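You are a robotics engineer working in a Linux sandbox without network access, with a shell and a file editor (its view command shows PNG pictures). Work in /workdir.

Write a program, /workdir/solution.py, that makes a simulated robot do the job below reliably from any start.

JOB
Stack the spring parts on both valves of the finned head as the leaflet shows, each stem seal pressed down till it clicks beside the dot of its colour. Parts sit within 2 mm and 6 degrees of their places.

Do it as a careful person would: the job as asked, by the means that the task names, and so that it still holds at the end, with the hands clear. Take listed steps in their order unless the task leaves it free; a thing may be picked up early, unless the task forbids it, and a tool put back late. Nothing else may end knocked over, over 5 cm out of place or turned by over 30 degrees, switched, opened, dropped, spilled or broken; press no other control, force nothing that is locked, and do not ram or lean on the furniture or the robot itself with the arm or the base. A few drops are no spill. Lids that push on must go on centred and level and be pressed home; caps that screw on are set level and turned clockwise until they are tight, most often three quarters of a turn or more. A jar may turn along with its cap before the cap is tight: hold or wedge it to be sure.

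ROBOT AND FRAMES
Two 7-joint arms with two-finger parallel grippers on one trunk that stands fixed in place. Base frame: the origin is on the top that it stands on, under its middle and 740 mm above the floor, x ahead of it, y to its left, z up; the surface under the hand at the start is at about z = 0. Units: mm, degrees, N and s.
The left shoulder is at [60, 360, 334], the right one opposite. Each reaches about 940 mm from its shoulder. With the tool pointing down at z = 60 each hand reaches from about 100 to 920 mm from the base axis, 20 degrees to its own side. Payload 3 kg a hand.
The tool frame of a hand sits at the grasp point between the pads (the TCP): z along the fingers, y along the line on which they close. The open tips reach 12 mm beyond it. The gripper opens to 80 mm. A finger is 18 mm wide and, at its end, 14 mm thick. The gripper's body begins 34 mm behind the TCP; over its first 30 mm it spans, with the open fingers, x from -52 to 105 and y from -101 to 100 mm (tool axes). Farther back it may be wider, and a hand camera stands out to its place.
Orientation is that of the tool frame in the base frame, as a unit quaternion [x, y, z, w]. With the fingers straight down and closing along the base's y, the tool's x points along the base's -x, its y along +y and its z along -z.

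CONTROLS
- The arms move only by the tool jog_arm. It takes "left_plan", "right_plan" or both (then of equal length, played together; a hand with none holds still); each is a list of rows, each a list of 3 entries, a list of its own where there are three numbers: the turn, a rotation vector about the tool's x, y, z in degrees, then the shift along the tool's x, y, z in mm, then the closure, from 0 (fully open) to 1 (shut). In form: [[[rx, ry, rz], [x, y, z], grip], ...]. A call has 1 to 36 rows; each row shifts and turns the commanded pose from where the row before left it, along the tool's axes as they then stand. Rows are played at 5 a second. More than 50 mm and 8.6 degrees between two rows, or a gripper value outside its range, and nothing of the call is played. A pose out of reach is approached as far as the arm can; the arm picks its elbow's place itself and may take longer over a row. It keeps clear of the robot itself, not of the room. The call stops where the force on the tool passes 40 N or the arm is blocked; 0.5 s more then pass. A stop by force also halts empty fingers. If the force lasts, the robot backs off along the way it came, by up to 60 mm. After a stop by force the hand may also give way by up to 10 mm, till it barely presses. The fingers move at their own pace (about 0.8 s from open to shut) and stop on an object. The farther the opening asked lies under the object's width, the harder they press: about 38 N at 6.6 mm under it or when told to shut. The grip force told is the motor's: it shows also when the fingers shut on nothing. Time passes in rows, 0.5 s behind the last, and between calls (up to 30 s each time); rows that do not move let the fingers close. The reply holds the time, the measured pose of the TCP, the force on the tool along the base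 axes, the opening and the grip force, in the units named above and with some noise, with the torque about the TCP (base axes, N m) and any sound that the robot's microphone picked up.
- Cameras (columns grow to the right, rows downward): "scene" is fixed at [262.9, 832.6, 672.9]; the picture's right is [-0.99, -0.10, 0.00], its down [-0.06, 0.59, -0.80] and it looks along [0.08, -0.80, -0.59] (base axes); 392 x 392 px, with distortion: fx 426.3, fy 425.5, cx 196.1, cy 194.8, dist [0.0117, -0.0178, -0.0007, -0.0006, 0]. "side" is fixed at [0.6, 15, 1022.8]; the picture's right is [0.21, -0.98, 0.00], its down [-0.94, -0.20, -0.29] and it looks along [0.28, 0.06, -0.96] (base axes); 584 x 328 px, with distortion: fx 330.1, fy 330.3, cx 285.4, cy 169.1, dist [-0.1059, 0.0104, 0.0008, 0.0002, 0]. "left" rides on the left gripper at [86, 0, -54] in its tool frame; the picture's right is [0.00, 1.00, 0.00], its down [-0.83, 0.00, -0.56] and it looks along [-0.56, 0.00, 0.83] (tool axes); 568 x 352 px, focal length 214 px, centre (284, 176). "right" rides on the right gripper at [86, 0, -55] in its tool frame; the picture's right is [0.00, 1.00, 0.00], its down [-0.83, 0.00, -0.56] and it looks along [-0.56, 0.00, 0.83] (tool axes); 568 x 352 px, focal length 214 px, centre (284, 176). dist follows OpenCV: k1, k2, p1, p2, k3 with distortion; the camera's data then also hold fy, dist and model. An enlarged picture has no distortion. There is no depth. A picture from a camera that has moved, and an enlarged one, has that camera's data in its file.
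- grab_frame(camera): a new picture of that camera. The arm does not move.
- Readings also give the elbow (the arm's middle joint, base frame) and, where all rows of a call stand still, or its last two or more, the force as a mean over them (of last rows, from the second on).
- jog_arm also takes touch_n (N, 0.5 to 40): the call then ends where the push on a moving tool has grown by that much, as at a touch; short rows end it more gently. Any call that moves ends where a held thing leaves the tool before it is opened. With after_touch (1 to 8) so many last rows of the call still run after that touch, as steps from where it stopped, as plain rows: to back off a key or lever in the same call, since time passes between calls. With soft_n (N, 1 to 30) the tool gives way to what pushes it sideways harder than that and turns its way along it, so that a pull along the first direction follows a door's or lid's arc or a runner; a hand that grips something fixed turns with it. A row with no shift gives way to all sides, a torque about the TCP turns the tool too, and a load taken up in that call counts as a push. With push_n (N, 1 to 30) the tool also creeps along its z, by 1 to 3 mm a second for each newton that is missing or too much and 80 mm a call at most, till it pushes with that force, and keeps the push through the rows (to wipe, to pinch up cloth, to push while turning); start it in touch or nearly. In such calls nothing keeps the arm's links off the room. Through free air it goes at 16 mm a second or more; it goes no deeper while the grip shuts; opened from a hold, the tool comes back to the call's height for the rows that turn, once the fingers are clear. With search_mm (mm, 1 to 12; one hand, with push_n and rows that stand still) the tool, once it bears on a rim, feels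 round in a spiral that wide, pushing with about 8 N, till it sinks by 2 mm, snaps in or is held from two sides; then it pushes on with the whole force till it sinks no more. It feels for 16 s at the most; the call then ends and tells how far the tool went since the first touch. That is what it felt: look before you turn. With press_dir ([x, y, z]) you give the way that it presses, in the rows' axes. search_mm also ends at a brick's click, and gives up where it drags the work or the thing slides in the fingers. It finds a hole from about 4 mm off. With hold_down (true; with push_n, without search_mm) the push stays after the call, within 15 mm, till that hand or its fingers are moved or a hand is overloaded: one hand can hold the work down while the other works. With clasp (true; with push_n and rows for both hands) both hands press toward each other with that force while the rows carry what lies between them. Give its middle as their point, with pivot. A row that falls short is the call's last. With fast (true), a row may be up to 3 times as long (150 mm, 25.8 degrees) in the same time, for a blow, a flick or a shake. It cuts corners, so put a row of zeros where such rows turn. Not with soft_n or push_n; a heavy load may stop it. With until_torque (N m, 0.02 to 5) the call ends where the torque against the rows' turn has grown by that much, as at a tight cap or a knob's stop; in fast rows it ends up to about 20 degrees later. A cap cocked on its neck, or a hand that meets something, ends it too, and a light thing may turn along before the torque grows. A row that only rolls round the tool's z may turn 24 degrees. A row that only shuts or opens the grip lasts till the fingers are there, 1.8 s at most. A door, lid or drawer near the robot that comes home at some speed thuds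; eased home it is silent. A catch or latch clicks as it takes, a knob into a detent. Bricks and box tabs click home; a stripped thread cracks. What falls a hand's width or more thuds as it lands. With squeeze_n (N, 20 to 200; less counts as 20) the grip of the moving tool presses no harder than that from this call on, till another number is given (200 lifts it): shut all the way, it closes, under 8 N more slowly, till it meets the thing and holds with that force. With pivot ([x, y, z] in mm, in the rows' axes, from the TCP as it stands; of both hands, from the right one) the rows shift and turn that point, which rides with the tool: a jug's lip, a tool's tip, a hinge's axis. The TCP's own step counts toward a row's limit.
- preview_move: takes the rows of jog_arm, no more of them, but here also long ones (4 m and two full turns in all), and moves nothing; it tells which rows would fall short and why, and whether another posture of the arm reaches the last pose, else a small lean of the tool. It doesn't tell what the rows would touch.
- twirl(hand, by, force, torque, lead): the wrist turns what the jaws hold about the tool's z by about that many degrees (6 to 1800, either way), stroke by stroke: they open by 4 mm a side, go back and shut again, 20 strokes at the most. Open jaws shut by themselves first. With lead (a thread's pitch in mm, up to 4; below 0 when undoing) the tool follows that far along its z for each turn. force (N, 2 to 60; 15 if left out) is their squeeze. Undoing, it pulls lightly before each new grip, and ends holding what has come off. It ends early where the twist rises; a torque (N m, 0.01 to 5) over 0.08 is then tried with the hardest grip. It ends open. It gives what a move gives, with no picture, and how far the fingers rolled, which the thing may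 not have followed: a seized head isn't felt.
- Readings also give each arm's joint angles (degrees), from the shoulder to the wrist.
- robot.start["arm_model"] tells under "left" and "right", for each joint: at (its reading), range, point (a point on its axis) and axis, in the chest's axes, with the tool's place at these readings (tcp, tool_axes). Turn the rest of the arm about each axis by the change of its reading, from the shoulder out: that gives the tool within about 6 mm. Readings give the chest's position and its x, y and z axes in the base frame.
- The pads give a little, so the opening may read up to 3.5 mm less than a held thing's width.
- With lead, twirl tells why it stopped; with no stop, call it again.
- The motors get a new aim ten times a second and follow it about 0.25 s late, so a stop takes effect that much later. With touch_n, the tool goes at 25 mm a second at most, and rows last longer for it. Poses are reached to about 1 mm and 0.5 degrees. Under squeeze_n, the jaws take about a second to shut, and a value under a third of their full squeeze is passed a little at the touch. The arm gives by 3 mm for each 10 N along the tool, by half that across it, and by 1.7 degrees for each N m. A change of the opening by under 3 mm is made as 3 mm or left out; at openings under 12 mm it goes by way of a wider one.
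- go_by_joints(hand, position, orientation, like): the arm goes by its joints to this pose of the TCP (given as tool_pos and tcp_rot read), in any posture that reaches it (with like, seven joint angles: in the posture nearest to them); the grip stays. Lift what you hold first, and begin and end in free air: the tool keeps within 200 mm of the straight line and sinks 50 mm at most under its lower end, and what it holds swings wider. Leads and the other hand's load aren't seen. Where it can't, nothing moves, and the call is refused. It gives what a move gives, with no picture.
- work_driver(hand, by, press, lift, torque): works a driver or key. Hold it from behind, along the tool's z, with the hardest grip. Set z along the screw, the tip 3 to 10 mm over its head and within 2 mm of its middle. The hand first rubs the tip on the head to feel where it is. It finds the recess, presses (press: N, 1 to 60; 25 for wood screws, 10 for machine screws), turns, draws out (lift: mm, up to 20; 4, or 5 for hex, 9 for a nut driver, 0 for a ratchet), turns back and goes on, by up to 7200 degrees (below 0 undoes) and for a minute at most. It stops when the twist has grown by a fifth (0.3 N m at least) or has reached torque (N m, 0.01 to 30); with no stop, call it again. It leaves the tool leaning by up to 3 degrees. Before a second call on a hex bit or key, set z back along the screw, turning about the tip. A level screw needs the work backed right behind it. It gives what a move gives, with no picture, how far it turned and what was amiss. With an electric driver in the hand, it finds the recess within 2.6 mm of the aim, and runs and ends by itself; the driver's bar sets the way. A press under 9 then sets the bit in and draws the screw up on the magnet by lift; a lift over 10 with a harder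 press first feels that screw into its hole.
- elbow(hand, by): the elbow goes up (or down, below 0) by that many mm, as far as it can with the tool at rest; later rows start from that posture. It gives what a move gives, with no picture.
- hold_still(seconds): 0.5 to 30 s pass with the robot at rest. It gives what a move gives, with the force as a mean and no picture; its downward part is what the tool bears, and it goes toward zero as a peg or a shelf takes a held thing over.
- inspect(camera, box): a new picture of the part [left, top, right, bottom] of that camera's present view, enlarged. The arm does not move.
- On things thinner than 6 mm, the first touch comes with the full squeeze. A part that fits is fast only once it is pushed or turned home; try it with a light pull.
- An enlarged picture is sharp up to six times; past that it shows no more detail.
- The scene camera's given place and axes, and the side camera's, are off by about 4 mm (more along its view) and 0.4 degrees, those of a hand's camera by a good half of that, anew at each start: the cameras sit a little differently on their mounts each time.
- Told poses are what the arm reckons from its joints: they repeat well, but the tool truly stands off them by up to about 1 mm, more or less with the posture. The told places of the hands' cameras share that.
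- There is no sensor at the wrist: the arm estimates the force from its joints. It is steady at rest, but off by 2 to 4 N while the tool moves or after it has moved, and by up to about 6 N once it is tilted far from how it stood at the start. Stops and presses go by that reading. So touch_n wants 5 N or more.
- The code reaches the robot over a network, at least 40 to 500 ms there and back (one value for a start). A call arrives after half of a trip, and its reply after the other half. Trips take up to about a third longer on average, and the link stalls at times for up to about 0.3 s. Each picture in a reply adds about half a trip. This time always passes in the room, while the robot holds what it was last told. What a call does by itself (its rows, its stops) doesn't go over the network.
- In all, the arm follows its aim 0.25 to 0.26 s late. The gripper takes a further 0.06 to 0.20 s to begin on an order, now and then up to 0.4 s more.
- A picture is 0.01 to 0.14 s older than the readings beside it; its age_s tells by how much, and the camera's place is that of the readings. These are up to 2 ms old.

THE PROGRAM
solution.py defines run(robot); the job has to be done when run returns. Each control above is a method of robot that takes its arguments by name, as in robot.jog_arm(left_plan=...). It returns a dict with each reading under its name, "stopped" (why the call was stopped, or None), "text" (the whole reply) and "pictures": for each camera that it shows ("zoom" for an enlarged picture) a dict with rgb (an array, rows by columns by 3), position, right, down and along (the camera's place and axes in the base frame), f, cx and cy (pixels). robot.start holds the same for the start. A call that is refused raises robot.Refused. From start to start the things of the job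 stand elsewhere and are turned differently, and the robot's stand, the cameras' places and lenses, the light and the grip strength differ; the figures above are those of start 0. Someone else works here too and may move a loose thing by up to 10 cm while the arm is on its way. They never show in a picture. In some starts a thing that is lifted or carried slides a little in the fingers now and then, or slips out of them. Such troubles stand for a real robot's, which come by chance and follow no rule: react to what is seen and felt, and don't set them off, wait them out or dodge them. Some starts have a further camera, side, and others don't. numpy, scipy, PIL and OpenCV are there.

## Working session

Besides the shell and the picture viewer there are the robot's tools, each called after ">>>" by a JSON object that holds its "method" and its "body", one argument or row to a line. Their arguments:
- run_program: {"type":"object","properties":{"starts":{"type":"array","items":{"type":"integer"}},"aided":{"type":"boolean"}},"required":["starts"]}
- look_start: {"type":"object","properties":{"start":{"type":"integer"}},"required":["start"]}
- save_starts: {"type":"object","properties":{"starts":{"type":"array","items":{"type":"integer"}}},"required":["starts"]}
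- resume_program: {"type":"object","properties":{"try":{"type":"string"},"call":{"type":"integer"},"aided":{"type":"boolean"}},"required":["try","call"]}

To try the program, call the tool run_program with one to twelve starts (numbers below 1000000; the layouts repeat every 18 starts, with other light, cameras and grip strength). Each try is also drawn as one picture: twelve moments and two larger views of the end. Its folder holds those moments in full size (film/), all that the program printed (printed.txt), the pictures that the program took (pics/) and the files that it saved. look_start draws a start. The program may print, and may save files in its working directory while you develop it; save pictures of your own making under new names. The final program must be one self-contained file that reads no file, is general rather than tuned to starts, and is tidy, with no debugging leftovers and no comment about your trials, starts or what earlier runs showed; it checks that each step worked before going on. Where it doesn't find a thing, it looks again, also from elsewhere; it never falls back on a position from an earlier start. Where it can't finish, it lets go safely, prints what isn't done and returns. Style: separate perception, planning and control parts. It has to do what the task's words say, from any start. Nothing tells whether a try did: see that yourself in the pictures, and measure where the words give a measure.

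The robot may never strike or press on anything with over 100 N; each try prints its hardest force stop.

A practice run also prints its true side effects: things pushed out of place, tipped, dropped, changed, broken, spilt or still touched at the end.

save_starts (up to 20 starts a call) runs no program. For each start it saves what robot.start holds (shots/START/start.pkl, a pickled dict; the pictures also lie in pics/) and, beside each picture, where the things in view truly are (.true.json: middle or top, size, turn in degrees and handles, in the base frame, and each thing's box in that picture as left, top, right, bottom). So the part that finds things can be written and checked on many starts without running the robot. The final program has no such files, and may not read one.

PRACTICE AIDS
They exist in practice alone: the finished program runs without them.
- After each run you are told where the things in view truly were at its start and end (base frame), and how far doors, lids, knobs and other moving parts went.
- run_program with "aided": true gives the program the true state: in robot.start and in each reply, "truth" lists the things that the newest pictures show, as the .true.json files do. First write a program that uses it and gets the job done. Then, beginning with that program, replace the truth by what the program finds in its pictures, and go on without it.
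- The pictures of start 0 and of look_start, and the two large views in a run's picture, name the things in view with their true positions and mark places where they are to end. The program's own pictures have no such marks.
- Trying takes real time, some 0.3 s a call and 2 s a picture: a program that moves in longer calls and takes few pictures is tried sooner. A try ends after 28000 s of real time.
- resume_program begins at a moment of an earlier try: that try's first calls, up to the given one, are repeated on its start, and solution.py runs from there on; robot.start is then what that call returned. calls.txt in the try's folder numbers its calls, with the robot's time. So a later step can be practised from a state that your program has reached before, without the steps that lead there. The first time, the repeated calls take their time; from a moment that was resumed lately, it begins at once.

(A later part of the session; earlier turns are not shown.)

```bash
cd /workdir && ls && cat mk.sh && wc -l src/* && cat src/e_arm.py
```

```text
_all.py
cal14.npz
cal8_left.npy
cal8_right.npy
calls.py
chk.py
dd.py
dev.py
ed.py
elb.py
fk.py
geo.py
js.py
jt.py
lib0.py
mk.sh
mont.py
out.py
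pic.py
pics
pins.pkl
press.py
rl.py
runs
shots
solution.py
src
src_v1
src_v2
src_v3
src_v4
src_v5
st.py
start0
t_a.py
t_ba.py
t_ba2.py
t_c.py
t_ch.py
t_d.py
t_drop.py
t_e.py
t_e0.py
t_f.py
t_g.py
t_g2.py
t_g3.py
t_h.py
t_head.py
t_i.py
t_i2.py
t_inv.py
t_k.py
t_k2.py
t_l.py
t_list.py
t_m.py
t_m2.py
t_m3.py
t_m4.py
t_m5.py
t_mc.py
t_mont.py
t_n.py
t_o.py
t_p.py
t_q.py
t_s.py
t_sec.py
t_side.py
t_side2.py
t_slips.py
t_t.py
t_tab.py
t_v.py
t_w.py
t_w2.py
t_x.py
tr.sh
v
x.sh
#!/bin/sh
# mk.sh final | mk.sh [chance of an injected drop per carry]
cd /workdir
if [ "$1" = final ]; then cat src/[a-y]_*.py > solution.py; else cat src/[a-z]_*.py | sed "s/__INJECT__/${1:-0}/; s/__WHICH__/$2/; s/__STEPS__/${3:-:}/g" > solution.py; fi
python -c "import solution" && wc -l solution.py
  108 src/a_geometry.py
  257 src/b_models.py
  458 src/c_fit.py
  441 src/d_plan.py
  231 src/e_arm.py
  438 src/f_job.py
  110 src/z_dev.py
 2043 total

# ======================================================================================
# Control
# ======================================================================================

class Mishap(Exception):
    """Something didn't go as planned; a new look may mend it."""


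class Arm:
    """One arm with its gripper and its camera."""

    GIVE = 0.3                                  # mm for each N along the tool
    ROWS = 36                                   # the most in one call

    def __init__(self, robot, name):
        self.robot, self.name = robot, name
        self.side = 1 if name == "right" else -1
        self.heard = ""                         # the sounds since this was last cleared
        self.read(robot.start)
        self.aim = self.pose                    # the pose that it was last told
        self.opening = FULL_OPENING             # the opening that it was last told
        self.first_joints = self.joints
        first = View(robot.start["pictures"][name])
        self.mount = self.pose.inv() @ first.told
        self.cast = colour_cast(first, self.pose, self.width)
        self.correction = None                  # of the camera's told pose, once it is calibrated
        self.held = None                        # the part in the fingers, in the tool's frame
        self.mishaps = 0                        # since it took that part

    def read(self, reply):
        self.pose = Pose(reply[f"{self.name}_tool_pos"], Rotation.from_quat(reply[f"{self.name}_tcp_rot"]).as_matrix())
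        self.width, self.squeeze = reply[f"{self.name}_grip_width"], reply[f"{self.name}_gripper_force"]
        self.joints, self.elbow = vec(*reply[f"{self.name}_joint angles"]), reply[f"{self.name}_elbow"]
        self.heard += str(reply.get("heard") or "")

    @property
    def shape(self):
        return hand_shape(self.width, self.held)

    @property
    def is_wound(self):
        """Whether the upper arm has rolled half round, as it may when the elbow swings about the shoulder."""
        return abs(self.joints[2]) > 90

    def plan(self, poses):
        steps = [a.inv() @ b for a, b in zip([self.aim] + poses, poses)]
        closure = 1 - self.opening / FULL_OPENING
        return {f"{self.name}_plan": [[rotvec(step.R).tolist(), step.p.tolist(), closure] for step in steps]}

    def play(self, poses, **options):
        """Play the poses, up to a stop. Gives the last reply."""
        poses = poses or [self.aim]
        for first in range(0, len(poses), self.ROWS):
            chunk = poses[first:first + self.ROWS]
            reply = self.robot.jog_arm(**self.plan(chunk), **options)
            self.read(reply)
            self.aim = self.pose if reply["stopped"] else chunk[-1]
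            if reply["stopped"]:
                break
        self.check_hold()
        return reply

    def check_hold(self):
        """Raise a mishap, with the fingers open, if they have lost their part."""
        if self.held and not self.grips(self.held):
            self.settle()                       # a part that only slides is soon held again
        if self.held and not self.grips(self.held):
            name = self.held.kind.name
            self.let_go()
            raise Mishap(f"the {name} slipped out of the fingers")

    def grips(self, held):
        """Whether the fingers' opening and force are those of holding a part like this."""
        fits = self.width > 3 if is_askew(held) else -4.5 < self.width - 2 * held.kind.shape.radius < 1.5
        return fits and self.squeeze > 1.5

    def move(self, *stops, **options):
        """Go through the stops. Tells whether it got there."""
        for _ in range(3 if len(stops) == 1 else 1):        # it falls short while the elbow is slow to give way
            if self.play(path(self.aim, list(stops), self.side, 25 if self.held else 45), **options)["stopped"]:
                return False
            if norm(self.pose.p - stops[-1].p) > 3:
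                self.settle()
            if norm(self.pose.p - stops[-1].p) < 8:
                return True
        return False

    def go(self, *stops, **options):
        if not self.move(*stops, **options):
            raise Mishap(f"the {self.name} hand was stopped on its way")

    def way_to(self, goal, obstacles, then=(), opening=None):
        """A clear way to the goal that the arm can follow, and go on from through further stops."""
        shape = hand_shape(opening, self.held) if opening else self.shape
        for way in ways(self.aim, goal, self.side, shape, obstacles):
            poses = path(self.aim, way + list(then), self.side, 70, 25) or [self.aim]
            stride = (len(poses) - 1) // self.ROWS + 1
            verdict = self.robot.preview_move(**self.plan(poses[(len(poses) - 1) % stride::stride]))["text"]
            if "every row is in reach" in verdict:
                return way
            if "no clear posture" in verdict:
                break
        return None

    def follow(self, way):
        """Follow a way; where it goes down among the things, by feel."""
        high = [stop.p[2] > DECK_Z + STEM_TOP + 10 for stop in way]
        last = max(np.flatnonzero(high), default=-1)
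        if last >= 0:
            self.go(*way[:last + 1])
        if way[last + 1:]:
            self.go(*way[last + 1:], touch_n=9)

    def travel(self, goal, obstacles, then=(), opening=None):
        """Go to the goal and come to rest there, if there is a way. Tells whether there was."""
        self.tuck_elbow(goal)
        way = self.way_to(goal, obstacles, then, opening)
        if way:
            self.opening = opening or self.opening
            self.follow(way)
            self.settle()
        return bool(way)

    def shift_elbow(self, by):
        self.robot.elbow(hand=self.name, by=by)
        self.settle()

    def tuck_elbow(self, goal):
        """Raise an elbow that leans outward before the hand goes outward too: it might meet the room there."""
        if goal.p[1] * self.side < -120 and np.prod(np.sin(np.radians(self.joints[1:3]))) > 0.35:
            self.shift_elbow(300)

    def unwind(self, obstacles):
        """Roll the upper arm back: reach across with the elbow held outward, raise the elbow there, and return."""
        start = self.aim
        if self.elbow[2] > 590:
            self.shift_elbow(570 - self.elbow[2])
        if self.travel(across_pose(self.side), obstacles):
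            for _ in range(2):
                self.shift_elbow(300)
            self.travel(start, obstacles)

    def escape(self, goal):
        """Get out of a posture from which no rows lead on: rise, and go by the joints to a pose high in free air."""
        self.move(at_height(self.aim, goal.p[2]))
        self.robot.go_by_joints(hand=self.name, position=goal.p.tolist(), like=self.first_joints.tolist(),
                                orientation=Rotation.from_matrix(goal.R).as_quat().tolist())
        self.settle()
        self.check_hold()
        if norm(self.pose.p - goal.p) > 20:
            raise Mishap(f"the {self.name} arm is stuck")

    def park(self):
        """Take the hand out of the other one's way, in stages, unless it is there."""
        goal = parking_pose(self.side)
        if norm(self.pose.p - goal.p) > 20:
            for stop in path(self.aim, [goal], self.side, 160, 45):
                self.tuck_elbow(stop)
                self.go(stop)

    def settle(self):
        """Let the arm come to rest. Further moves count from where it truly is."""
        self.read(self.robot.hold_still(seconds=0.6))
        self.aim = self.pose

    def push(self, force, seconds, **options):
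        """Push straight down with that force."""
        reply = self.play([self.aim] * int(5 * seconds), push_n=force, press_dir=(-self.aim.R[2]).tolist(), **options)
        self.aim = self.pose.shifted(-Z * self.GIVE * max(reply[f"{self.name}_contact_force"][2], 0))
        return reply

    def set_jaws(self, opening):
        self.opening = min(opening, FULL_OPENING)
        self.play([self.aim] * 2)

    def tighten(self, kind):
        """Shut the fingers all the way, unless that would squash the part: it is soft, and has no peg in it."""
        if self.opening and not (kind.soft and self.width < 2 * kind.shape.radius - 1.1):
            self.set_jaws(0)
            self.settle()

    def grip(self, part, square=True):
        """Shut the fingers on the part. They centre it, and square it if it is nearly so."""
        kind, pose, before = part.kind, self.pose.inv() @ part.pose, self.opening
        axis = unit(pose.axis * (1, 0, 1)) if square else pose.axis
        held = Part(kind, Pose(pose.p * (1, 0, 1), swing(pose.axis, axis) @ pose.R))
        width = 2 * kind.shape.radius if square else kind.shape.height
        self.set_jaws(width - 2.5 if kind.soft else 0)
        self.settle()
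        self.tighten(kind)
        if not self.grips(held):
            self.set_jaws(before)
            raise Mishap(f"the fingers missed the {kind.name}")
        self.held, self.mishaps = held, 0

    def feel_way(self, *stops):
        """Go gently through the stops, and creep over the last bit; a touch just short of the end will do."""
        goal = stops[-1]
        if self.move(*stops[:-1], goal.shifted(-3 * goal.axis), touch_n=8):
            self.settle()
            self.play(path(self.aim, [goal], self.side, 0.6), touch_n=8)
        short = (goal.p - self.pose.p) @ goal.axis
        if norm(self.pose.p - goal.p) > 2.5:
            raise Mishap(f"the {self.name} hand met something")
        if short > 0.6:                         # fingers that rest on something can't shut
            self.move(self.aim.shifted(-(0.4 + (self.aim.p - self.pose.p) @ goal.axis) * goal.axis))

    def let_go(self):
        held, self.held = self.held, None
        self.set_jaws(max(self.width, 2 * half_width(held)) + 8)

    def view(self, picture, screens):
        hand = [(Boxes(finger_boxes(self.width)), self.pose)]
        return View(picture, self.correction or Pose(), self.cast, hand + screens)

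    def look(self):
        return self.view(self.robot.grab_frame(camera=self.name)["pictures"][self.name], [])

    def zoom(self, point, radius, screens):
        """An enlarged view of what lies within the radius of the point, or None if it is out of sight."""
        whole = self.robot.start["pictures"][self.name]
        size = vec(*np.shape(whole["rgb"])[1::-1])
        q = (self.pose @ self.mount).inv() @ point
        middle = vec(whole["cx"], whole["cy"]) + whole["f"] * q[:2] / max(q[2], 1.0)
        if np.any(middle < 0) or np.any(middle > size):
            return None
        half = size / 2 * np.clip(2 * radius * whole["f"] * norm(q) / q[2] ** 2 / size[1], 1 / 6, 1)
        middle = np.clip(middle, half, size - half)
        reply = self.robot.inspect(camera=self.name, box=[*(middle - half), *(middle + half)])
        return self.view(reply["pictures"]["zoom"], screens)
```

```bash
cd /workdir && cat src/f_job.py
```

```text
class Lookout:
    """Aims the cameras and keeps the scene up to date."""

    def __init__(self, scene):
        self.scene = scene
        self.overviews = {}                     # for each arm, a view of the table with no part astray, and its parts

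    def sight_head(self, arm, guess, reach):
        """A view of the head's deck, and the head's pose if it is within reach of the guess."""
        screens = [(part.kind.shape, guess @ part.pose) for part in self.scene.stacked]
        if arm.held:
            screens.append((arm.held.kind.shape, arm.pose @ arm.held.pose))
        view = arm.zoom(guess.p, 58 + reach / 2, screens)
        if arm.correction:
            return view, view and fit_head(view, at_height(guess, DECK_Z), reach, 0.3)
        return view, view and fit_head(view, guess, reach, 3.0)

    def track_head(self, arm, reach=8):
        view, head = self.sight_head(arm, self.scene.head, reach)
        if not head:
            raise Mishap("the head isn't where it was")
        self.scene.head = head
        return view, head

    def sight(self, arm, kind, guesses, reach, doubt, screens, least=0.45, either_way_up=False):
        """The pose of a part of this kind near the guesses, or None."""
        places = np.array([guess.p for guess in guesses])
        view = arm.zoom(places.mean(0), kind.shape.extent + reach + norm(np.ptp(places, axis=0)) / 2, screens)
        if not view:
            return None
        fit = locate(kind.shape, guesses, view, reach, doubt)
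        if either_way_up:
            fit = right_side_up(kind.shape, fit.pose, [view])
        return recognised(kind, fit, [view], least, kind.least_tint)

    def sight_again(self, arm, part):
        """The pose of a loose part, if it is still about where it was."""
        guesses = spun(part.kind.shape, part.pose)
        pose = self.sight(arm, part.kind, guesses, 8, ON_ITS_LEVEL, self.scene.screens(but=part), 0.35)
        return pose and Pose(pose.p, part.pose.R)

    def sight_offered(self, arm, giver):
        """The pose of the part that the other hand holds out, or None."""
        part = giver.held.carried(giver.pose)
        return self.sight(arm, part.kind, spun(part.kind.shape, part.pose), 6, leeway(1.5, 3),
                          [(Boxes(finger_boxes(giver.width)), giver.pose)], 0.3)

    def sight_on_valve(self, arm, kind, colour):
        """The pose of a part of this kind on the valve, in its place or somewhat higher, or None."""
        guesses = [pose for rise in (0, 6, 12)
                   for pose in spun(kind.shape, Pose(self.scene.on_valve(colour, kind.place + rise)))]
        return self.sight(arm, kind, guesses, 4, leeway((0.2, 0.2, 4), 3), self.scene.screens(), either_way_up=True)

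    def track_held(self, arm):
        """Note where the held part is now. Tells whether it sits otherwise than was thought."""
        kind, before = arm.held.kind, arm.pose @ arm.held.pose
        guesses = [guess for tilt in (0, -8, 8, -16, 16)
                   for guess in spun(kind.shape, before.turned(arm.pose.R[:, 1] * tilt))]
        view = arm.zoom(before.p, kind.shape.extent + 6, self.scene.screens())
        fit = locate(kind.shape, guesses, view, 8, leeway((0.6, 0.5, 4), (1, 5, 1), arm.pose.R))
        fit = right_side_up(kind.shape, fit.pose, [view])
        moved = norm(fit.pose.p - before.p) > 1.5 or angle_between(fit.pose.axis, before.axis) > 2.5
        if fit.score < max(0.4, agreement(kind.shape, before, view) + 0.05 * moved):
            return False
        arm.held = Part(kind, arm.pose.inv() @ Pose(fit.pose.p, fit.pose.R if moved else before.R))
        return moved

    def aim(self, arm, pose):
        """Take the hand to a pose to look from. Tells whether there was room and a way."""
        obstacles = self.scene.obstacles()
        return clearance(arm.shape, [pose], obstacles) > 15 and arm.travel(pose, obstacles)

    def find_head(self, arm, view):
        heads = (self.sight_head(arm, guess, 12)[1] for guess in head_guesses(view, self.scene.leaflet)[:4])
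        return next(filter(None, heads), None)

    def spots(self, view, cue, kind):
        return likely_spots(view, cue, kind, self.scene.head, self.scene.leaflet, self.scene.parts())

    def stray_spots(self, arm, view, kind):
        """Where a part of this kind may be that has left its peg, the likeliest first."""
        spots, likeness = [self.scene.handled[kind]], view.likeness(kind)
        earlier, parts = self.overviews.get(arm, (None, []))
        if earlier and norm(earlier.camera.p - view.camera.p) < 10:
            spots += self.spots(view, view.change(earlier, parts + self.scene.parts()), kind)[:2]
        spots += self.spots(view, likeness, kind)[:3]
        spots += [self.scene.on_valve(colour, kind.place + 6) for colour in VALVES]
        spots += self.spots(view, 2 * likeness * view.detail(), kind)[:2]
        return [spot for spot in spots if spot[1] * arm.side > -170]

    def find_stock(self, arm, view, kind, count):
        """Look for parts of this kind that stand on their pegs, till the scene has count of them."""
        scene = self.scene
        for spot in self.spots(view, view.likeness(kind), kind)[:7]:
            free = all(norm((part.pose.p - spot)[:2]) > part.kind.shape.radius for part in scene.loose)
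            if free and spot[2] < DECK_Z and len(scene.of_kind(kind)) < count:
                pose = self.sight(arm, kind, spun(kind.shape, Pose(spot)), 12, ON_ITS_LEVEL, scene.screens())
                if pose:
                    scene.loose.append(Part(kind, at_height(settled(kind.shape, pose), kind.stock_z)))

    def find_trays(self, arm):
        """Look for each tray where it was, then under its parts."""
        scene = self.scene
        for tray in TRAYS:
            for guess in filter(None, [scene.trays.get(tray)] + tray_guesses(tray, scene.loose)[:2]):
                view = arm.zoom(guess.p, 115, scene.screens())
                fit = view and locate(tray, [guess], view, 5, leeway((5, 5, 0.01), 0.01))
                if fit and fit.score > 0.5:
                    scene.trays[tray] = fit.pose
                    break

    def examine(self, arm, kind, spot):
        """Look for a part of this kind near the spot, however it lies, from near and from two sides."""
        scene, views, lines = self.scene, [], []
        for pose, line in close_up_poses(scene, spot, arm.side, arm.mount.p):
            if len(views) < 2 and all(angle_between(line, other) > 35 for other in lines) and self.aim(arm, pose):
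                views.append(arm.zoom(spot, kind.shape.extent + 22, scene.screens()))
                views[-1].heed_only(kind)
                lines.append(line)
        for _ in range(3 if len(views) == 2 else 0):
            fit = pin_down(kind.shape, spot, views, lambda point: scene.room_for(kind, point))
            twin = scene.twin(Part(kind, fit.pose))
            if not twin:
                if recognised(kind, fit, views, 0.4, kind.sure_tint):
                    scene.loose.append(Part(kind, settled(kind.shape, fit.pose)))
                return
            for view in views:
                view.blot_out(view.edge_field, twin.points)

    def survey(self, arm, wanted):
        """Find the leaflet, the head and the wanted parts: a list of kinds, the next one first."""
        scene, leaflet, head, examined = self.scene, None, None, []

        def missing(kind):
            return len(scene.of_kind(kind)) < wanted.count(kind)

        poses = survey_poses()
        for pose in poses:
            if not self.aim(arm, pose):
                continue
            view = arm.look()
            leaflet = leaflet or find_leaflet(view)
            scene.leaflet = leaflet or scene.leaflet
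            head = head or scene.leaflet and self.find_head(arm, view)
            if not head:
                continue
            scene.head = head
            if not wanted:
                return
            for kind in sorted(set(wanted) - set(scene.handled), key=lambda kind: -kind.shape.extent):
                self.find_stock(arm, view, kind, wanted.count(kind))
            self.find_trays(arm)
            kind = wanted[0]
            if kind in scene.handled and not arm.held:
                for spot in self.stray_spots(arm, view, kind):
                    if missing(kind) and all(norm(spot - other) > 12 for other in examined):
                        examined.append(spot)
                        self.examine(arm, kind, spot)
            if arm.held or not missing(kind):
                if pose is poses[0]:
                    self.overviews[arm] = view, scene.parts()
                return
        if not head or not scene.of_kind(wanted[0]):
            raise Mishap(f"the {wanted[0].name if head else 'head'} can't be found")

    def calibrate(self, arm):
        """Learn where the camera truly sits, by looking at the head from several sides."""
        sightings = []
        for group in calibration_poses(self.scene, arm.side):
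            if any(self.aim(arm, pose) for pose in group):
                sightings.append(self.track_head(arm, 12))
        if len(sightings) < 4:
            raise Mishap("the head can't be seen from enough sides")
        correction, misfit = calibrate(sightings)
        if misfit > 0.45:
            raise Mishap("the head moved while it was looked at")
        arm.correction = correction


class Job:
    """The leaflet's steps, one part at a time, each with the arm that reaches across to it."""

    MOVES, MISHAPS = 60, 11                     # the most that one step may take

    def __init__(self, robot):
        self.robot = robot
        self.arms = [Arm(robot, name) for name in ("left", "right")]
        self.arm = self.arms[0]                 # the working one; the other is parked
        self.scene = Scene()
        self.lookout = Lookout(self.scene)
        self.todo = list(STEPS)
        self.surveyed = self.clicked = False

    @property
    def other(self):
        return next(arm for arm in self.arms if arm is not self.arm)

    def do(self):
        for arm in self.arms:
            arm.move(at_height(arm.aim, 420))
        while self.todo:
            self.do_step(*self.todo[0])
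            self.todo.pop(0)

    def do_step(self, kind, colour):
        """Make one move after another till a part of this kind is seen in its place on that valve."""
        self.scene.tried, self.clicked, mishaps = [], False, 0
        for _ in range(self.MOVES):
            try:
                self.advance(kind, colour)
            except (Mishap, self.robot.Refused) as mishap:
                print(f"Looking again: {mishap}")
                self.surveyed, mishaps = False, mishaps + 1
                self.arm.mishaps += 1
            if self.tick_off(kind, colour):
                return
            if mishaps > self.MISHAPS:
                break
        raise Mishap(f"the {kind.name} can't be brought home")

    def advance(self, kind, colour):
        """Make the one move that comes next, as things stand."""
        held = self.arm.held
        self.other.park()
        if not all(arm.correction for arm in self.arms):
            self.calibrate()
        elif not (self.surveyed and (held or self.scene.of_kind(kind))):
            self.survey()
        elif not held:
            self.fetch(kind)
        elif self.arm.mishaps > 1:              # the part may have shifted in the fingers unseen
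            self.set_down()
        elif is_stackable(held):
            self.stack(colour)
        elif not (is_passable(held) and self.hand_over()):
            self.set_down()

    def tick_off(self, kind, colour):
        """Tells whether a part of this kind is home on that valve, and notes it as stacked."""
        scene = self.scene
        for part in scene.of_kind(kind):
            if scene.is_home(part, colour) and (self.clicked or kind not in SEALS.values()):
                scene.loose.remove(part)
                scene.stacked.append(part.carried(scene.head.inv()))
                return True
        return False

    def withdraw(self):
        """Take the working hand up and away from the things, and its arm into a plain posture."""
        arm, obstacles, goal = self.arm, self.scene.obstacles(), survey_poses()[0]
        if arm.aim.p[2] < DECK_Z + 100:
            arm.move(arm.aim.shifted(Z * 55))
        if not arm.travel(goal, obstacles):
            arm.escape(goal)
        if arm.is_wound:
            arm.unwind(obstacles)

    def change_arms(self):
        self.withdraw()
        self.arm.park()
        self.arm = self.other

    def calibrate(self):
        if self.arm.correction:
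            self.change_arms()
        self.withdraw()
        self.lookout.survey(self.arm, [])
        self.lookout.calibrate(self.arm)

    def survey(self):
        """Look the table over. If that fails, it is the other hand's turn: it sees things from another side."""
        self.withdraw()
        wanted = [kind for kind, _ in self.todo]
        try:
            self.lookout.survey(self.arm, wanted[1:] if self.arm.held else wanted)
        except Mishap:
            if not self.arm.held:
                self.change_arms()
            raise
        self.surveyed = True

    def approach(self, kind):
        """Bring a hand over a part of this kind. Gives the part and the grasp."""
        scene = self.scene
        for part in scene.of_kind(kind):
            for arm in sorted(self.arms, key=lambda arm: -arm.side * part.pose.p[1] - 100 * (arm is self.arm)):
                if arm is not self.arm and grasps(scene, part, arm.side):
                    self.change_arms()
                    self.survey()
                for grasp in grasps(scene, part, arm.side) if arm is self.arm else []:
                    scene.tried.append(grasp.tool)
                    if arm.travel(grasp.lead_in[0], scene.obstacles(), grasp.lead_in[1:], grasp.opening):
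                        return part, grasp
                    scene.tried.pop()
        scene.loose.clear()
        raise Mishap(f"no hand can get at the {kind.name}")

    def fetch(self, kind):
        """Take up a part of this kind, after a last look at it from near."""
        part, grasp = self.approach(kind)
        arm, scene = self.arm, self.scene
        pose = self.lookout.sight_again(arm, part)
        scene.handled[kind] = part.pose.p
        if not pose:
            scene.loose.clear()
            raise Mishap(f"the {kind.name} isn't where it was")
        scene.loose.remove(part)
        stops = [stop.shifted(pose.p - part.pose.p) for stop in grasp.lead_in[1:]]
        arm.feel_way(*stops)
        arm.grip(grasp.held.carried(stops[-1]), not is_askew(grasp.held))
        arm.move(arm.aim.shifted(Z * 55))
        if arm.pose.p[2] < stops[-1].p[2] + 30:
            raise Mishap(f"the {kind.name} can't be lifted")

    def set_down(self):
        """Lower the held part by feel onto the table, where it can be taken in a better way."""
        arm, scene = self.arm, self.scene
        for tool in resting_places(scene, arm.held, arm.side):
            if arm.travel(tool.shifted(Z * 50), scene.obstacles(), [tool]):
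                arm.move(tool.shifted(-Z), touch_n=7)
                scene.handled[arm.held.kind] = arm.pose @ arm.held.pose.p
                arm.let_go()
                self.surveyed = False
                return
        raise Mishap(f"there is no room to set the {arm.held.kind.name} down")

    def meet(self, giver, taker):
        """Hold the part out before the other hand. Tells whether both got there."""
        obstacles, opening = self.scene.obstacles(), 2 * giver.held.kind.shape.radius + 12
        for give, take in meetings(giver.held, giver.side):
            near = take.shifted(-50 * take.axis)
            if giver.travel(give, obstacles) and taker.travel(near, obstacles, [take], opening):
                return True
        return False

    def hand_over(self):
        """Let the other hand take the held part the right way up. Tells whether it could."""
        giver, taker, kind = self.arm, self.other, self.arm.held.kind
        try:
            pose = self.meet(giver, taker) and self.lookout.sight_offered(taker, giver)
            if pose:
                take = Pose(pose.p - kind.take * taker.aim.axis, taker.aim.R)
                taker.feel_way(take.shifted(-25 * take.axis), take)
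                taker.grip(Part(kind, pose))
                giver.let_go()
                self.arm = taker
            return bool(pose)
        finally:
            idle = self.other
            idle.move(idle.aim.shifted(-70 * idle.aim.axis))
            idle.park()
            self.withdraw()

    def carry(self, colour):
        """Bring the held part over the valve. Gives the tool's yaw there."""
        arm, scene, kind = self.arm, self.scene, self.arm.held.kind
        for yaw in place_yaws(scene, arm.held, colour, arm.side):
            over, home = (holding_at(arm.held, scene.on_valve(colour, height), yaw)
                          for height in (hover_height(kind), release_height(arm.held)))
            if arm.travel(over, scene.obstacles(), [home]):
                return yaw
        raise Mishap(f"there is no way to the valve for the {kind.name}")

    def lower(self, holding):
        """Take the held part down the valve by feel. holding(height) is the tool's pose on the way."""
        arm, kind = self.arm, self.arm.held.kind
        arm.go(holding(hover_height(kind)), holding(kind.entry + 4), touch_n=7)
        arm.settle()
        arm.go(holding(kind.entry + 3))
        if arm.opening:
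            arm.move(holding(kind.entry - 4), touch_n=7)
        goal = holding(release_height(arm.held))
        for _ in range(2):
            arm.tighten(kind)
            if arm.move(goal, touch_n=14) or arm.pose.p[2] < goal.p[2] + kind.drop:
                return
        if kind not in SEALS.values():
            arm.push(8, 1, search_mm=2)
            if arm.pose.p[2] > goal.p[2] + kind.drop:
                raise Mishap(f"the {kind.name} doesn't go on")

    def click(self, colour):
        """Press the held seal till it clicks. That takes a firm grip, and one high on the seal."""
        arm, kind = self.arm, self.arm.held.kind
        for force, regrip in ((25, False), (28, False), (30, True), (30, True)):
            if "snap" in arm.heard:
                break
            if regrip:
                seal = Part(kind, Pose(self.scene.on_valve(colour, kind.place + 3)))
                arm.let_go()
                arm.go(at_height(arm.aim, seal.pose.p[2] + kind.hold), touch_n=8)
                arm.grip(seal)
            arm.tighten(kind)
            arm.push(force, 2.4)
        self.clicked = "snap" in arm.heard
        if not self.clicked:
            raise Mishap(f"the {kind.name} didn't click")

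    def stack(self, colour):
        """Put the held part on the valve, and see that it is in its place."""
        arm, scene, kind = self.arm, self.scene, self.arm.held.kind
        yaw = self.carry(colour)
        self.lookout.track_head(arm)
        if self.lookout.track_held(arm):
            return
        scene.handled[kind] = scene.on_valve(colour, kind.place)
        arm.heard = ""
        self.lower(lambda height: holding_at(arm.held, scene.on_valve(colour, height), yaw))
        if kind in SEALS.values():
            self.click(colour)
        arm.let_go()
        arm.go(at_height(arm.aim, DECK_Z + 100))
        arm.settle()
        self.lookout.track_head(arm)
        pose = self.lookout.sight_on_valve(arm, kind, colour)
        if not pose or not scene.is_home(Part(kind, pose), colour):
            raise Mishap(f"the {kind.name} isn't seen in its place")
        scene.loose.append(Part(kind, pose))

    def finish(self):
        """Leave nothing in the fingers, and take the hand away."""
        for move in (self.withdraw, self.set_down, self.withdraw) if self.arm.held else (self.withdraw,):
            with suppress(Mishap, self.robot.Refused):
                move()


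def run(robot):
    """Do the job, or tell what is left of it."""
    job = Job(robot)
    try:
        job.do()
    except (Mishap, robot.Refused) as trouble:
        print(f"Giving up: {trouble}. Not done:",
              ", ".join(f"{kind.name} by the {colour} dot" for kind, colour in job.todo))
    finally:
        job.finish()
```

```bash
cd /workdir && cat src/d_plan.py
```

```text
# ======================================================================================
# Planning
# ======================================================================================

DOWN = np.diag([-1.0, 1.0, -1.0])               # fingers down, camera toward the robot
YAWS = np.arange(-30, 211, 15)                  # of the right hand; the left one's are mirrored
PALM = 34.0                                     # how far behind the TCP the hand's body begins
ASIDE = (0, 6, -6, 12, -12, 8, -8, 17, -17)     # how far off the pads' middle a part may be held
SHOULDER = vec(60, 360, 0)                      # the left arm's foot
MOST_PITCH = 28                                 # of a hand that sets a part down


def slab(half_x, half_y, corner, levels):
    """Points in a slab with round corners."""
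    points = grid(spread(-half_x, half_x, 10), spread(-half_y, half_y, 10), levels)
    inner = vec(half_x, half_y, np.inf) - corner
    beyond = points - np.clip(points, -inner, inner)
    return points - unit(beyond) * np.maximum(np.linalg.norm(beyond, axis=1, keepdims=True) - corner, 0)


MAST_POINTS = np.concatenate([grid(spread(0, 82, 12), spread(-24, 24, 12), spread(0, 102, 15))]
                             + [circle(42 if z < 70 else 24, z * Z, 16)[0] for z in spread(0, 600, 15)])
FENCE_POINTS = np.concatenate([grid([680], spread(-580, 580, 20), spread(0, 500, 20)),      # the table's edges
                               grid(spread(0, 680, 20), [-580, 580], spread(0, 500, 20))])
HEAD_POINTS = np.concatenate([slab(75, 60, 22, [-50, -39, -27, -15]), slab(81, 16, 0, [-42, -30, -18]),
                              slab(*DECK_HALF, 14, [-8, 0])]
                             + [circle(3.5, valve + z * Z, 6)[0] for valve in VALVES.values()
                                for z in spread(0, STEM_TOP, 8)])
LEAFLET_POINTS = np.array([t * LEAFLET_TOP + y * Y for t in spread(0, 1, 0.04)
                           for y in spread(-LEAFLET_WIDTH / 2 - 8, LEAFLET_WIDTH / 2 + 8, 12)])


@dataclass(eq=False)
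class Part:
    """A part of some kind, at a pose in the frame of the base, the head or a hand."""
    kind: Kind
    pose: Pose

    @property
    def points(self):
        return self.pose @ self.kind.shape.hull

    def carried(self, frame):
        return Part(self.kind, frame @ self.pose)


class Scene:
    """What is known of the things on the table. Stacked parts are kept in the head's frame."""

    def __init__(self):
        self.leaflet = self.head = None
        self.trays = {}                         # the pose of each
        self.loose, self.stacked = [], []
        self.handled = {}                       # for each kind that was reached for, where such a part was last
        self.tried = []                         # the tool's poses in the grasps of this step

    def of_kind(self, kind):
        """The loose parts of this kind, the nearest to the head first."""
        return sorted((part for part in self.loose if part.kind is kind),
                      key=lambda part: norm(part.pose.p - self.head.p))

    def parts(self, but=None):
        return [part for part in self.loose if part is not but] + [part.carried(self.head) for part in self.stacked]

    def screens(self, but=None):
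        """The (shape, pose) of all that may hide something from a camera."""
        screens = [(part.kind.shape, part.pose) for part in self.parts(but)]
        return screens + [(HEAD, self.head)] if self.head else screens

    def obstacles(self, but=None):
        """Points on all things but the trays."""
        things = [(self.head, HEAD_POINTS), (self.leaflet, LEAFLET_POINTS)]
        return np.concatenate([MAST_POINTS, FENCE_POINTS] + [pose @ points for pose, points in things if pose]
                              + [part.points for part in self.parts(but)])

    def tray_points(self):
        return np.concatenate([np.zeros((0, 3))] + [pose @ tray.points() for tray, pose in self.trays.items()])

    def ground(self, points):
        """The height of the table, the tray's floor or the head's deck under each point."""
        height = np.zeros(len(points))
        floors = [(pose, tray.HALF, tray.FLOOR) for tray, pose in self.trays.items()]
        for pose, half, level in floors + [(self.head, DECK_HALF, DECK_Z)]:
            height[np.all(np.abs((pose.inv() @ points)[:, :2]) < half, 1)] = level
        return height

    def room_for(self, kind, point):
        """Whether a part's middle can be there: clear of the table, the head, what is on its valves and the leaflet."""
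        gaps = [point[2] + 3, HEAD_BODY.distance(self.head.inv() @ point)]
        for off in (point - self.on_valve(colour, kind.place) for colour in VALVES):
            if off[2] < -kind.slack:
                gaps.append(norm(off[:2]) - 7)
        q = self.leaflet.inv() @ point
        if abs(q[1]) < LEAFLET_WIDTH / 2:
            gaps.append(norm(np.cross(q * (1, 0, 1), unit(LEAFLET_TOP))))
        return min(gaps) > 0.5 * min(kind.shape.radius, kind.shape.height / 2)

    def on_valve(self, colour, height):
        return self.head @ (VALVES[colour] + height * Z)

    def twin(self, part):
        """The known part that is in this part's place, or None."""
        known = self.loose + [other.carried(self.head) for other in self.stacked if other.kind is part.kind]
        for other in known:
            shape = other.kind.shape
            if norm(other.pose.p - part.pose.p) < shape.radius * (0.6 if shape.is_flat else 1.2):
                return other
        return None

    def is_home(self, part, colour):
        off = part.pose.p - self.on_valve(colour, part.kind.place)
        return norm(off[:2]) < 1.8 and -2 < off[2] / part.kind.slack < 1 and part.pose.lean < 5.5


def tool_pose(point, yaw, pitch=0.0):
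    """With a positive pitch, the camera's side of the hand is the higher one."""
    return Pose(point, turn(Z * yaw) @ DOWN @ turn(Y * pitch))


def at_height(pose, z):
    return pose.shifted(Z * (z - pose.p[2]))


def tilt_of(tool):
    """The rotation vector that takes the fingers from straight down to where they point."""
    return rotvec(swing(-Z, tool.axis))


def yaw_of(tool, side):
    """The tool's yaw, in the range that this side's wrist turns through."""
    closing = turn(-tilt_of(tool)) @ tool.R[:, 1]
    return wrapped(bearing(closing) - 90 - 90 * side) + 90 * side


def hand_shape(opening, held=None):
    boxes = HAND_BODY + finger_boxes(opening)
    if held:
        boxes.append(tuple(zip(held.points.min(0), held.points.max(0))))
    return Boxes(boxes)


def hang(shape, tool):
    """How far the shape reaches down under the TCP."""
    return -float((shape.corners @ tool.R[2]).min())


def clearance(shape, tools, obstacles, enough=25.0):
    """The least gap between the obstacles and the shape at any of these poses."""
    low, high = shape.corners.min(0) - enough, shape.corners.max(0) + enough
    least = enough
    for tool in tools:
        points = tool.inv() @ obstacles
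        least = shape.distance(points[np.all((points > low) & (points < high), 1)]).min(initial=least)
    return least


def path(start, stops, side, step, turn_step=8.0):
    """Poses in small steps through the stops, turning the way that the wrist allows."""
    poses = []
    for a, b in zip([start] + stops, stops):
        yaws = vec(yaw_of(a, side), yaw_of(b, side))
        tilts = np.array([tilt_of(a), tilt_of(b)])
        angle = abs(yaws[1] - yaws[0]) + norm(tilts[1] - tilts[0])
        count = int(np.ceil(max(norm(b.p - a.p) / step, angle / turn_step) - 1e-6))
        for t in np.arange(1, count + 1) / max(count, 1):
            mix = vec(1 - t, t)
            poses.append(tool_pose(mix @ (a.p, b.p), mix @ yaws).turned(mix @ tilts))
    return poses


def ways(start, goal, side, shape, obstacles):
    """Clear ways from start to goal, the simplest first: up, across over all loose things, and down.

    Beside the other arm's shoulder there is no room to rise or to turn, so some ways rise and sink
    on a slant, and some turn the hand over the middle of the table.
    """
    margin = min(8.0, clearance(shape, [start], obstacles) - 2.0, max(clearance(shape, [goal], obstacles) - 2.0, 0.0))
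    over = DECK_Z + STEM_TOP + 10 + max(hang(shape, start), hang(shape, goal))
    aheads = [(0, 80) if pose.p[2] < over - 15 else (0,) for pose in (start, goal)]
    for middle, leave, arrive in product((None, over + 60, 340), *aheads):
        up, down = (at_height(pose.shifted(X * ahead), max(pose.p[2], over))
                    for pose, ahead in ((start, leave), (goal, arrive)))
        turning = [Pose((280, 0, middle), pose.R) for pose in (start, goal) if middle]
        stops = [up, *turning, down, goal]
        if clearance(shape, path(start, stops, side, 15, 6), obstacles, 12) >= margin:
            yield stops


def place_costs(scene, side):
    """For each yaw, how far the camera is from the side of the head that has the dots."""
    best = bearing(scene.head.R[:, 1])
    return {side * yaw: abs(wrapped(side * yaw - best)) for yaw in YAWS}


def slant(held):
    """How far the held part is turned from upright in a hand that points down."""
    return 180 - held.pose.lean


def bite(held):
    """The length of the part's wall that lies between the pads."""
    wall = held.pose @ np.outer(np.arange(*held.kind.shape.wall, 0.25), Z)
    deepest = TIP - 0.5 - 3 * held.pose.axis[0] ** 2
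    return 0.25 * np.sum((np.abs(wall[:, 0]) < PAD - 0.5) & (wall[:, 2] < deepest) & (wall[:, 2] > -7))


def finger_reach(held):
    """How far up the held part, from its middle, the fingers reach."""
    axis = held.pose.axis
    return PAD * abs(axis[0]) + TIP * max(axis[2], 0) - held.pose.p @ axis


def is_askew(held):
    """Whether the pads meet the part anywhere but on its wall. Such a hold only serves to move it aside."""
    return abs(held.pose.axis[1]) > 0.1


def half_width(held):
    return held.points[:, 1].max() if is_askew(held) else held.kind.shape.radius


def has_bite(held):
    return held.pose.p[2] < 9 if is_askew(held) else bite(held) >= held.kind.bite


def is_stackable(held):
    return slant(held) < 17 and not is_askew(held)


def is_passable(held):
    """Whether the other hand can take the part from this one the right way up."""
    lying = abs(slant(held) - 90) < 13 and held.pose.axis[0] < 0 and not held.kind.shape.is_flat
    return (lying or slant(held) > 160) and finger_reach(held) < held.kind.share + 0.6 and not is_askew(held)


def resting_slant(held):
    """How the held part can be left on the table: upright (0), else lying (90) or upside down (180)."""
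    shape = held.kind.shape
    if slant(held) < MOST_PITCH + 0.75 * bearing((shape.height / 2, shape.radius)):
        return 0
    return 90 if slant(held) < 135 and not shape.is_flat else 180


def detour(held):
    """The cost of what has to be done before a part that is held like this can be stacked."""
    if is_askew(held):
        return 2800
    if is_stackable(held):
        return 20 * slant(held)
    if is_passable(held):
        return 1100 + 20 * min(abs(slant(held) - 90), 180 - slant(held))
    return 2200 if resting_slant(held) else 700 + 10 * slant(held)


@dataclass
class Grasp:
    """A pose of the open hand about a part."""
    tool: Pose
    opening: float
    held: Part                                  # in the tool's frame

    @property
    def lead_in(self):
        """The stops from where the camera has a last look at the part."""
        near = self.tool.shifted(-15 * self.tool.axis)
        return [near.shifted(Z * 30), near, self.tool]


def grip_attitudes(pose, side):
    """Orientations of the tool; where a small roll will do, with the pads on opposite sides of the part's wall."""
    for yaw in side * YAWS:
        level = tool_pose(pose.p, yaw).R
        askew = level[:, 1] @ pose.axis
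        if abs(askew) < 0.14 + 0.2 * pose.axis[2] ** 2:
            level = swing(level[:, 1], unit(level[:, 1] - askew * pose.axis)) @ level
        for pitch in (0, 8, -8, 16, -16, 24, -24, 32, 44):
            yield level @ turn(Y * pitch)


def holds(kind, attitude):
    """The ways to hold a part that is turned like this in the hand, each with a cost."""
    if kind.shape.reversible and attitude[2, 2] + 0.25 * np.sign(attitude[0, 2]) > 0:
        attitude = attitude * (1, -1, -1)
    centred = Part(kind, Pose(R=attitude))
    if is_askew(centred):
        for x, z in product(ASIDE[:5], (0, 7)):
            yield detour(centred) + 40 * abs(x) + 20 * z, centred.carried(Pose((x, 0, z)))
        return
    for back in (0, 2, -2, 4, -4, 7):
        held = centred.carried(Pose(Z * (kind.hold * abs(attitude[2, 2]) + back)))
        shifts = [(40 * abs(x), X * x) for x in ASIDE]
        if slant(held) > 75:                    # leave room on it for the other hand
            shifts.insert(0, (1, held.pose.axis * (finger_reach(held) - kind.share)))
        for cost, shift in shifts:
            shifted = held.carried(Pose(shift))
            if has_bite(shifted):
                yield detour(shifted) + 60 * abs(back) + cost, shifted


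def grasp_of(scene, part, R, held, travel):
    """The grasp with the tool turned like R and the part held like that, or as deep as the ground allows."""
    opening = 2 * (half_width(held) + travel)
    corners = Pose(part.pose.p - R @ held.pose.p, R) @ hand_shape(opening).corners
    held = held.carried(Pose(Z * max((scene.ground(corners) + 0.4 - corners[:, 2]).max() / -R[2, 2], 0)))
    return Grasp(Pose(part.pose.p - R @ held.pose.p, R), opening, held)


def crowding(grasp, groups):
    """A cost for how near the hand comes to each group of obstacles; infinite if it would touch one."""
    far, near, last = grasp.lead_in
    least_half = 0 if is_askew(grasp.held) else grasp.held.kind.shape.radius + 1.5
    shutting, hand = Boxes(finger_boxes(grasp.opening, grasp.opening / 2 - least_half)), hand_shape(grasp.opening)
    gaps = np.full(len(groups), 12.0)
    way_in = (last, near, near.shifted(Z * 15), far)
    for shape, tool, grace in [(shutting, last, 1)] + [(hand, tool, 0) for tool in way_in]:
        gaps = np.minimum(gaps, [clearance(shape, [tool], points, 12) + grace for points in groups])
        if gaps.min() < 0.3:
            return np.inf
    return np.sum(300 / (gaps + 0.5))


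def grasps(scene, part, side):
    """Grasps of the part where it lies, the best first. Those that have failed cost more."""
    groups = [points[np.linalg.norm((points - part.pose.p)[:, :2], axis=1) < 130 + points[:, 2]]
              for points in (scene.obstacles(but=part), scene.tray_points())]
    costs = place_costs(scene, side)
    options = []
    for number, R in enumerate(grip_attitudes(part.pose, side)):
        tool = Pose(part.pose.p, R)
        failures = sum(norm(old.p - tool.p) < 25 and abs(old.R[:, 1] @ R[:, 1]) > 0.95 for old in scene.tried)
        effort = abs(yaw_of(tool, side) - min(costs, key=costs.get)) + 5 * norm(tilt_of(tool)) + 400 * failures
        options += [(effort + cost + tight, number, R, held, travel)
                    for cost, held in holds(part.kind, R.T @ part.pose.R)
                    for travel, tight in ((6, 0), (3, 120), (2, 300))]
    best = {}
    for cost, number, R, held, travel in sorted(options, key=lambda option: option[0]):
        least = best[number][0] if number in best else np.inf
        if cost + 50 < least:
            grasp = grasp_of(scene, part, R, held, travel)
            cost += crowding(grasp, groups) + 300 / (bite(grasp.held) + 0.5) if has_bite(grasp.held) else np.inf
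            if cost < least:
                best[number] = cost, grasp
    return [grasp for _, grasp in sorted(best.values(), key=lambda option: option[0])]


def holding_like(held, point, attitude, axis):
    """The tool pose near that attitude that has the held part's middle at the point, and along the axis."""
    R = swing(attitude @ held.pose.axis, axis) @ attitude
    return Pose(point - R @ held.pose.p, R)


def holding_at(held, point, yaw):
    return holding_like(held, point, tool_pose(point, yaw).R, Z)


def hover_height(kind):
    return STEM_TOP + 12 + kind.shape.height / 2


def release_height(held):
    """How deep over the deck the hand can take the part: the palm has to stay over the stem."""
    return max(held.kind.release, STEM_TOP + 2 - PALM - held.pose.p[2])


def place_yaws(scene, held, colour, side):
    """Yaws at which the hand can take the held part down the valve, the best first."""
    shape = hand_shape(2 * held.kind.shape.radius + 6)
    obstacles = scene.obstacles()
    beside = np.linalg.norm((obstacles - scene.on_valve(colour, 0))[:, :2], axis=1) > 17
    heights = spread(release_height(held), hover_height(held.kind), 15)
    options = []
    for yaw, cost in place_costs(scene, side).items():
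        tools = [holding_at(held, scene.on_valve(colour, height), yaw) for height in heights]
        raised = obstacles[beside & (obstacles[:, 2] > DECK_Z + 1)]
        gap = clearance(shape, tools, raised, 8)
        if gap > 1.5:
            options.append((cost + 12 * (8 - gap), yaw))
    return [yaw for _, yaw in sorted(options)]


def resting_places(scene, held, side):
    """Tool poses that have the held part on a free patch of the table, the best first."""
    obstacles = np.concatenate([scene.obstacles(), scene.tray_points()])
    spots = grid(spread(200, 440, 20), spread(-400, 400, 20), [0])
    spots = spots[(np.linalg.norm(np.abs(spots) - SHOULDER, axis=1) > 260) & (spots[:, 1] * side > -150)]
    needed = np.where(obstacles[:, 2] < 22, 45, 115)
    room = np.array([(np.linalg.norm((obstacles - spot)[:, :2], axis=1) - needed).min() for spot in spots])
    costs = np.linalg.norm(spots - (320, 100 * side, 0), axis=1) - 12 * np.minimum(room, 15)
    pitch = np.sign(held.pose.axis[0]) * np.clip(slant(held) - resting_slant(held), -MOST_PITCH, MOST_PITCH)
    shape = hand_shape(2 * half_width(held) + 8)
    points = np.concatenate([shape.corners, held.points])
    for spot, yaw in product(spots[np.argsort(costs)[:40:4]], (0, 180 * side)):
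        tool = tool_pose(spot, yaw, pitch)
        tool = tool.shifted(-Z * (tool @ points)[:, 2].min())
        if clearance(shape, [tool.shifted(Z * rise) for rise in (0, 25, 50)], obstacles) > 6:
            yield tool


def meetings(held, side):
    """Poses of this hand and of the other one at which the other can take the held part upright."""
    lying = slant(held) < 135
    lean, yaws = (45, {1: 90, -1: 90}) if lying else (90, {1: -25, -1: 65})
    for point in (vec(340, 0, 260), vec(320, 0, 300), vec(380, 0, 380)):
        give, take = (tool_pose(point, s * yaws[s]).turned(X * s * lean) for s in (side, -side))
        yield holding_like(held, point, give.R, -take.axis), take.shifted(-take.axis * held.kind.take)


def parking_pose(side):
    return tool_pose((480, -400 * side, 500), 0)


def across_pose(side):
    """So far across the table that the upper arm leans forward, wherever the elbow is."""
    return tool_pose((300, 260 * side, 230), 0)


def survey_poses():
    """Where the hand looks over the table from: first all of it, then its parts from nearer."""
    return [tool_pose((290, 0, 360), 0, 14)] + [tool_pose((x, y, 320), 0, 14) for x, y in
                                                ((300, 170), (300, -170), (380, 0), (250, 0))]


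def close_up_poses(scene, spot, side, camera):
    """Poses over the spot, each with the direction that the camera then has from it; first those with a clear line."""
    obstacles = scene.obstacles() - spot
    options = []
    for aside, yaw in product((0, 75, -75), (180, 135, 90, 45, 0, -30, 210)):
        pose = tool_pose((spot[0], spot[1], max(135, spot[2] + 90)), side * yaw) @ Pose(Y * aside)
        line = unit(pose @ camera - spot)
        ahead = obstacles[obstacles @ line > 25]
        options.append((np.any(np.linalg.norm(np.cross(ahead, line), axis=1) < 9), pose, line))
    return [option[1:] for option in sorted(options, key=lambda option: option[0])]


def calibration_poses(scene, side):
    """Groups of poses over the head. One of each group shows it from another side or height."""
    def group(height, yaws):
        return [tool_pose(scene.head.p + (x, 0, height), side * yaw) for yaw in yaws for x in (0, 35, -35)]
    first, middle, last = (0, 20, 40, 60), (100, 80, 120), (175, 155, 195, 135)
    return [group(260, first), group(260, last), group(105, last), group(105, middle), group(105, first)]
```

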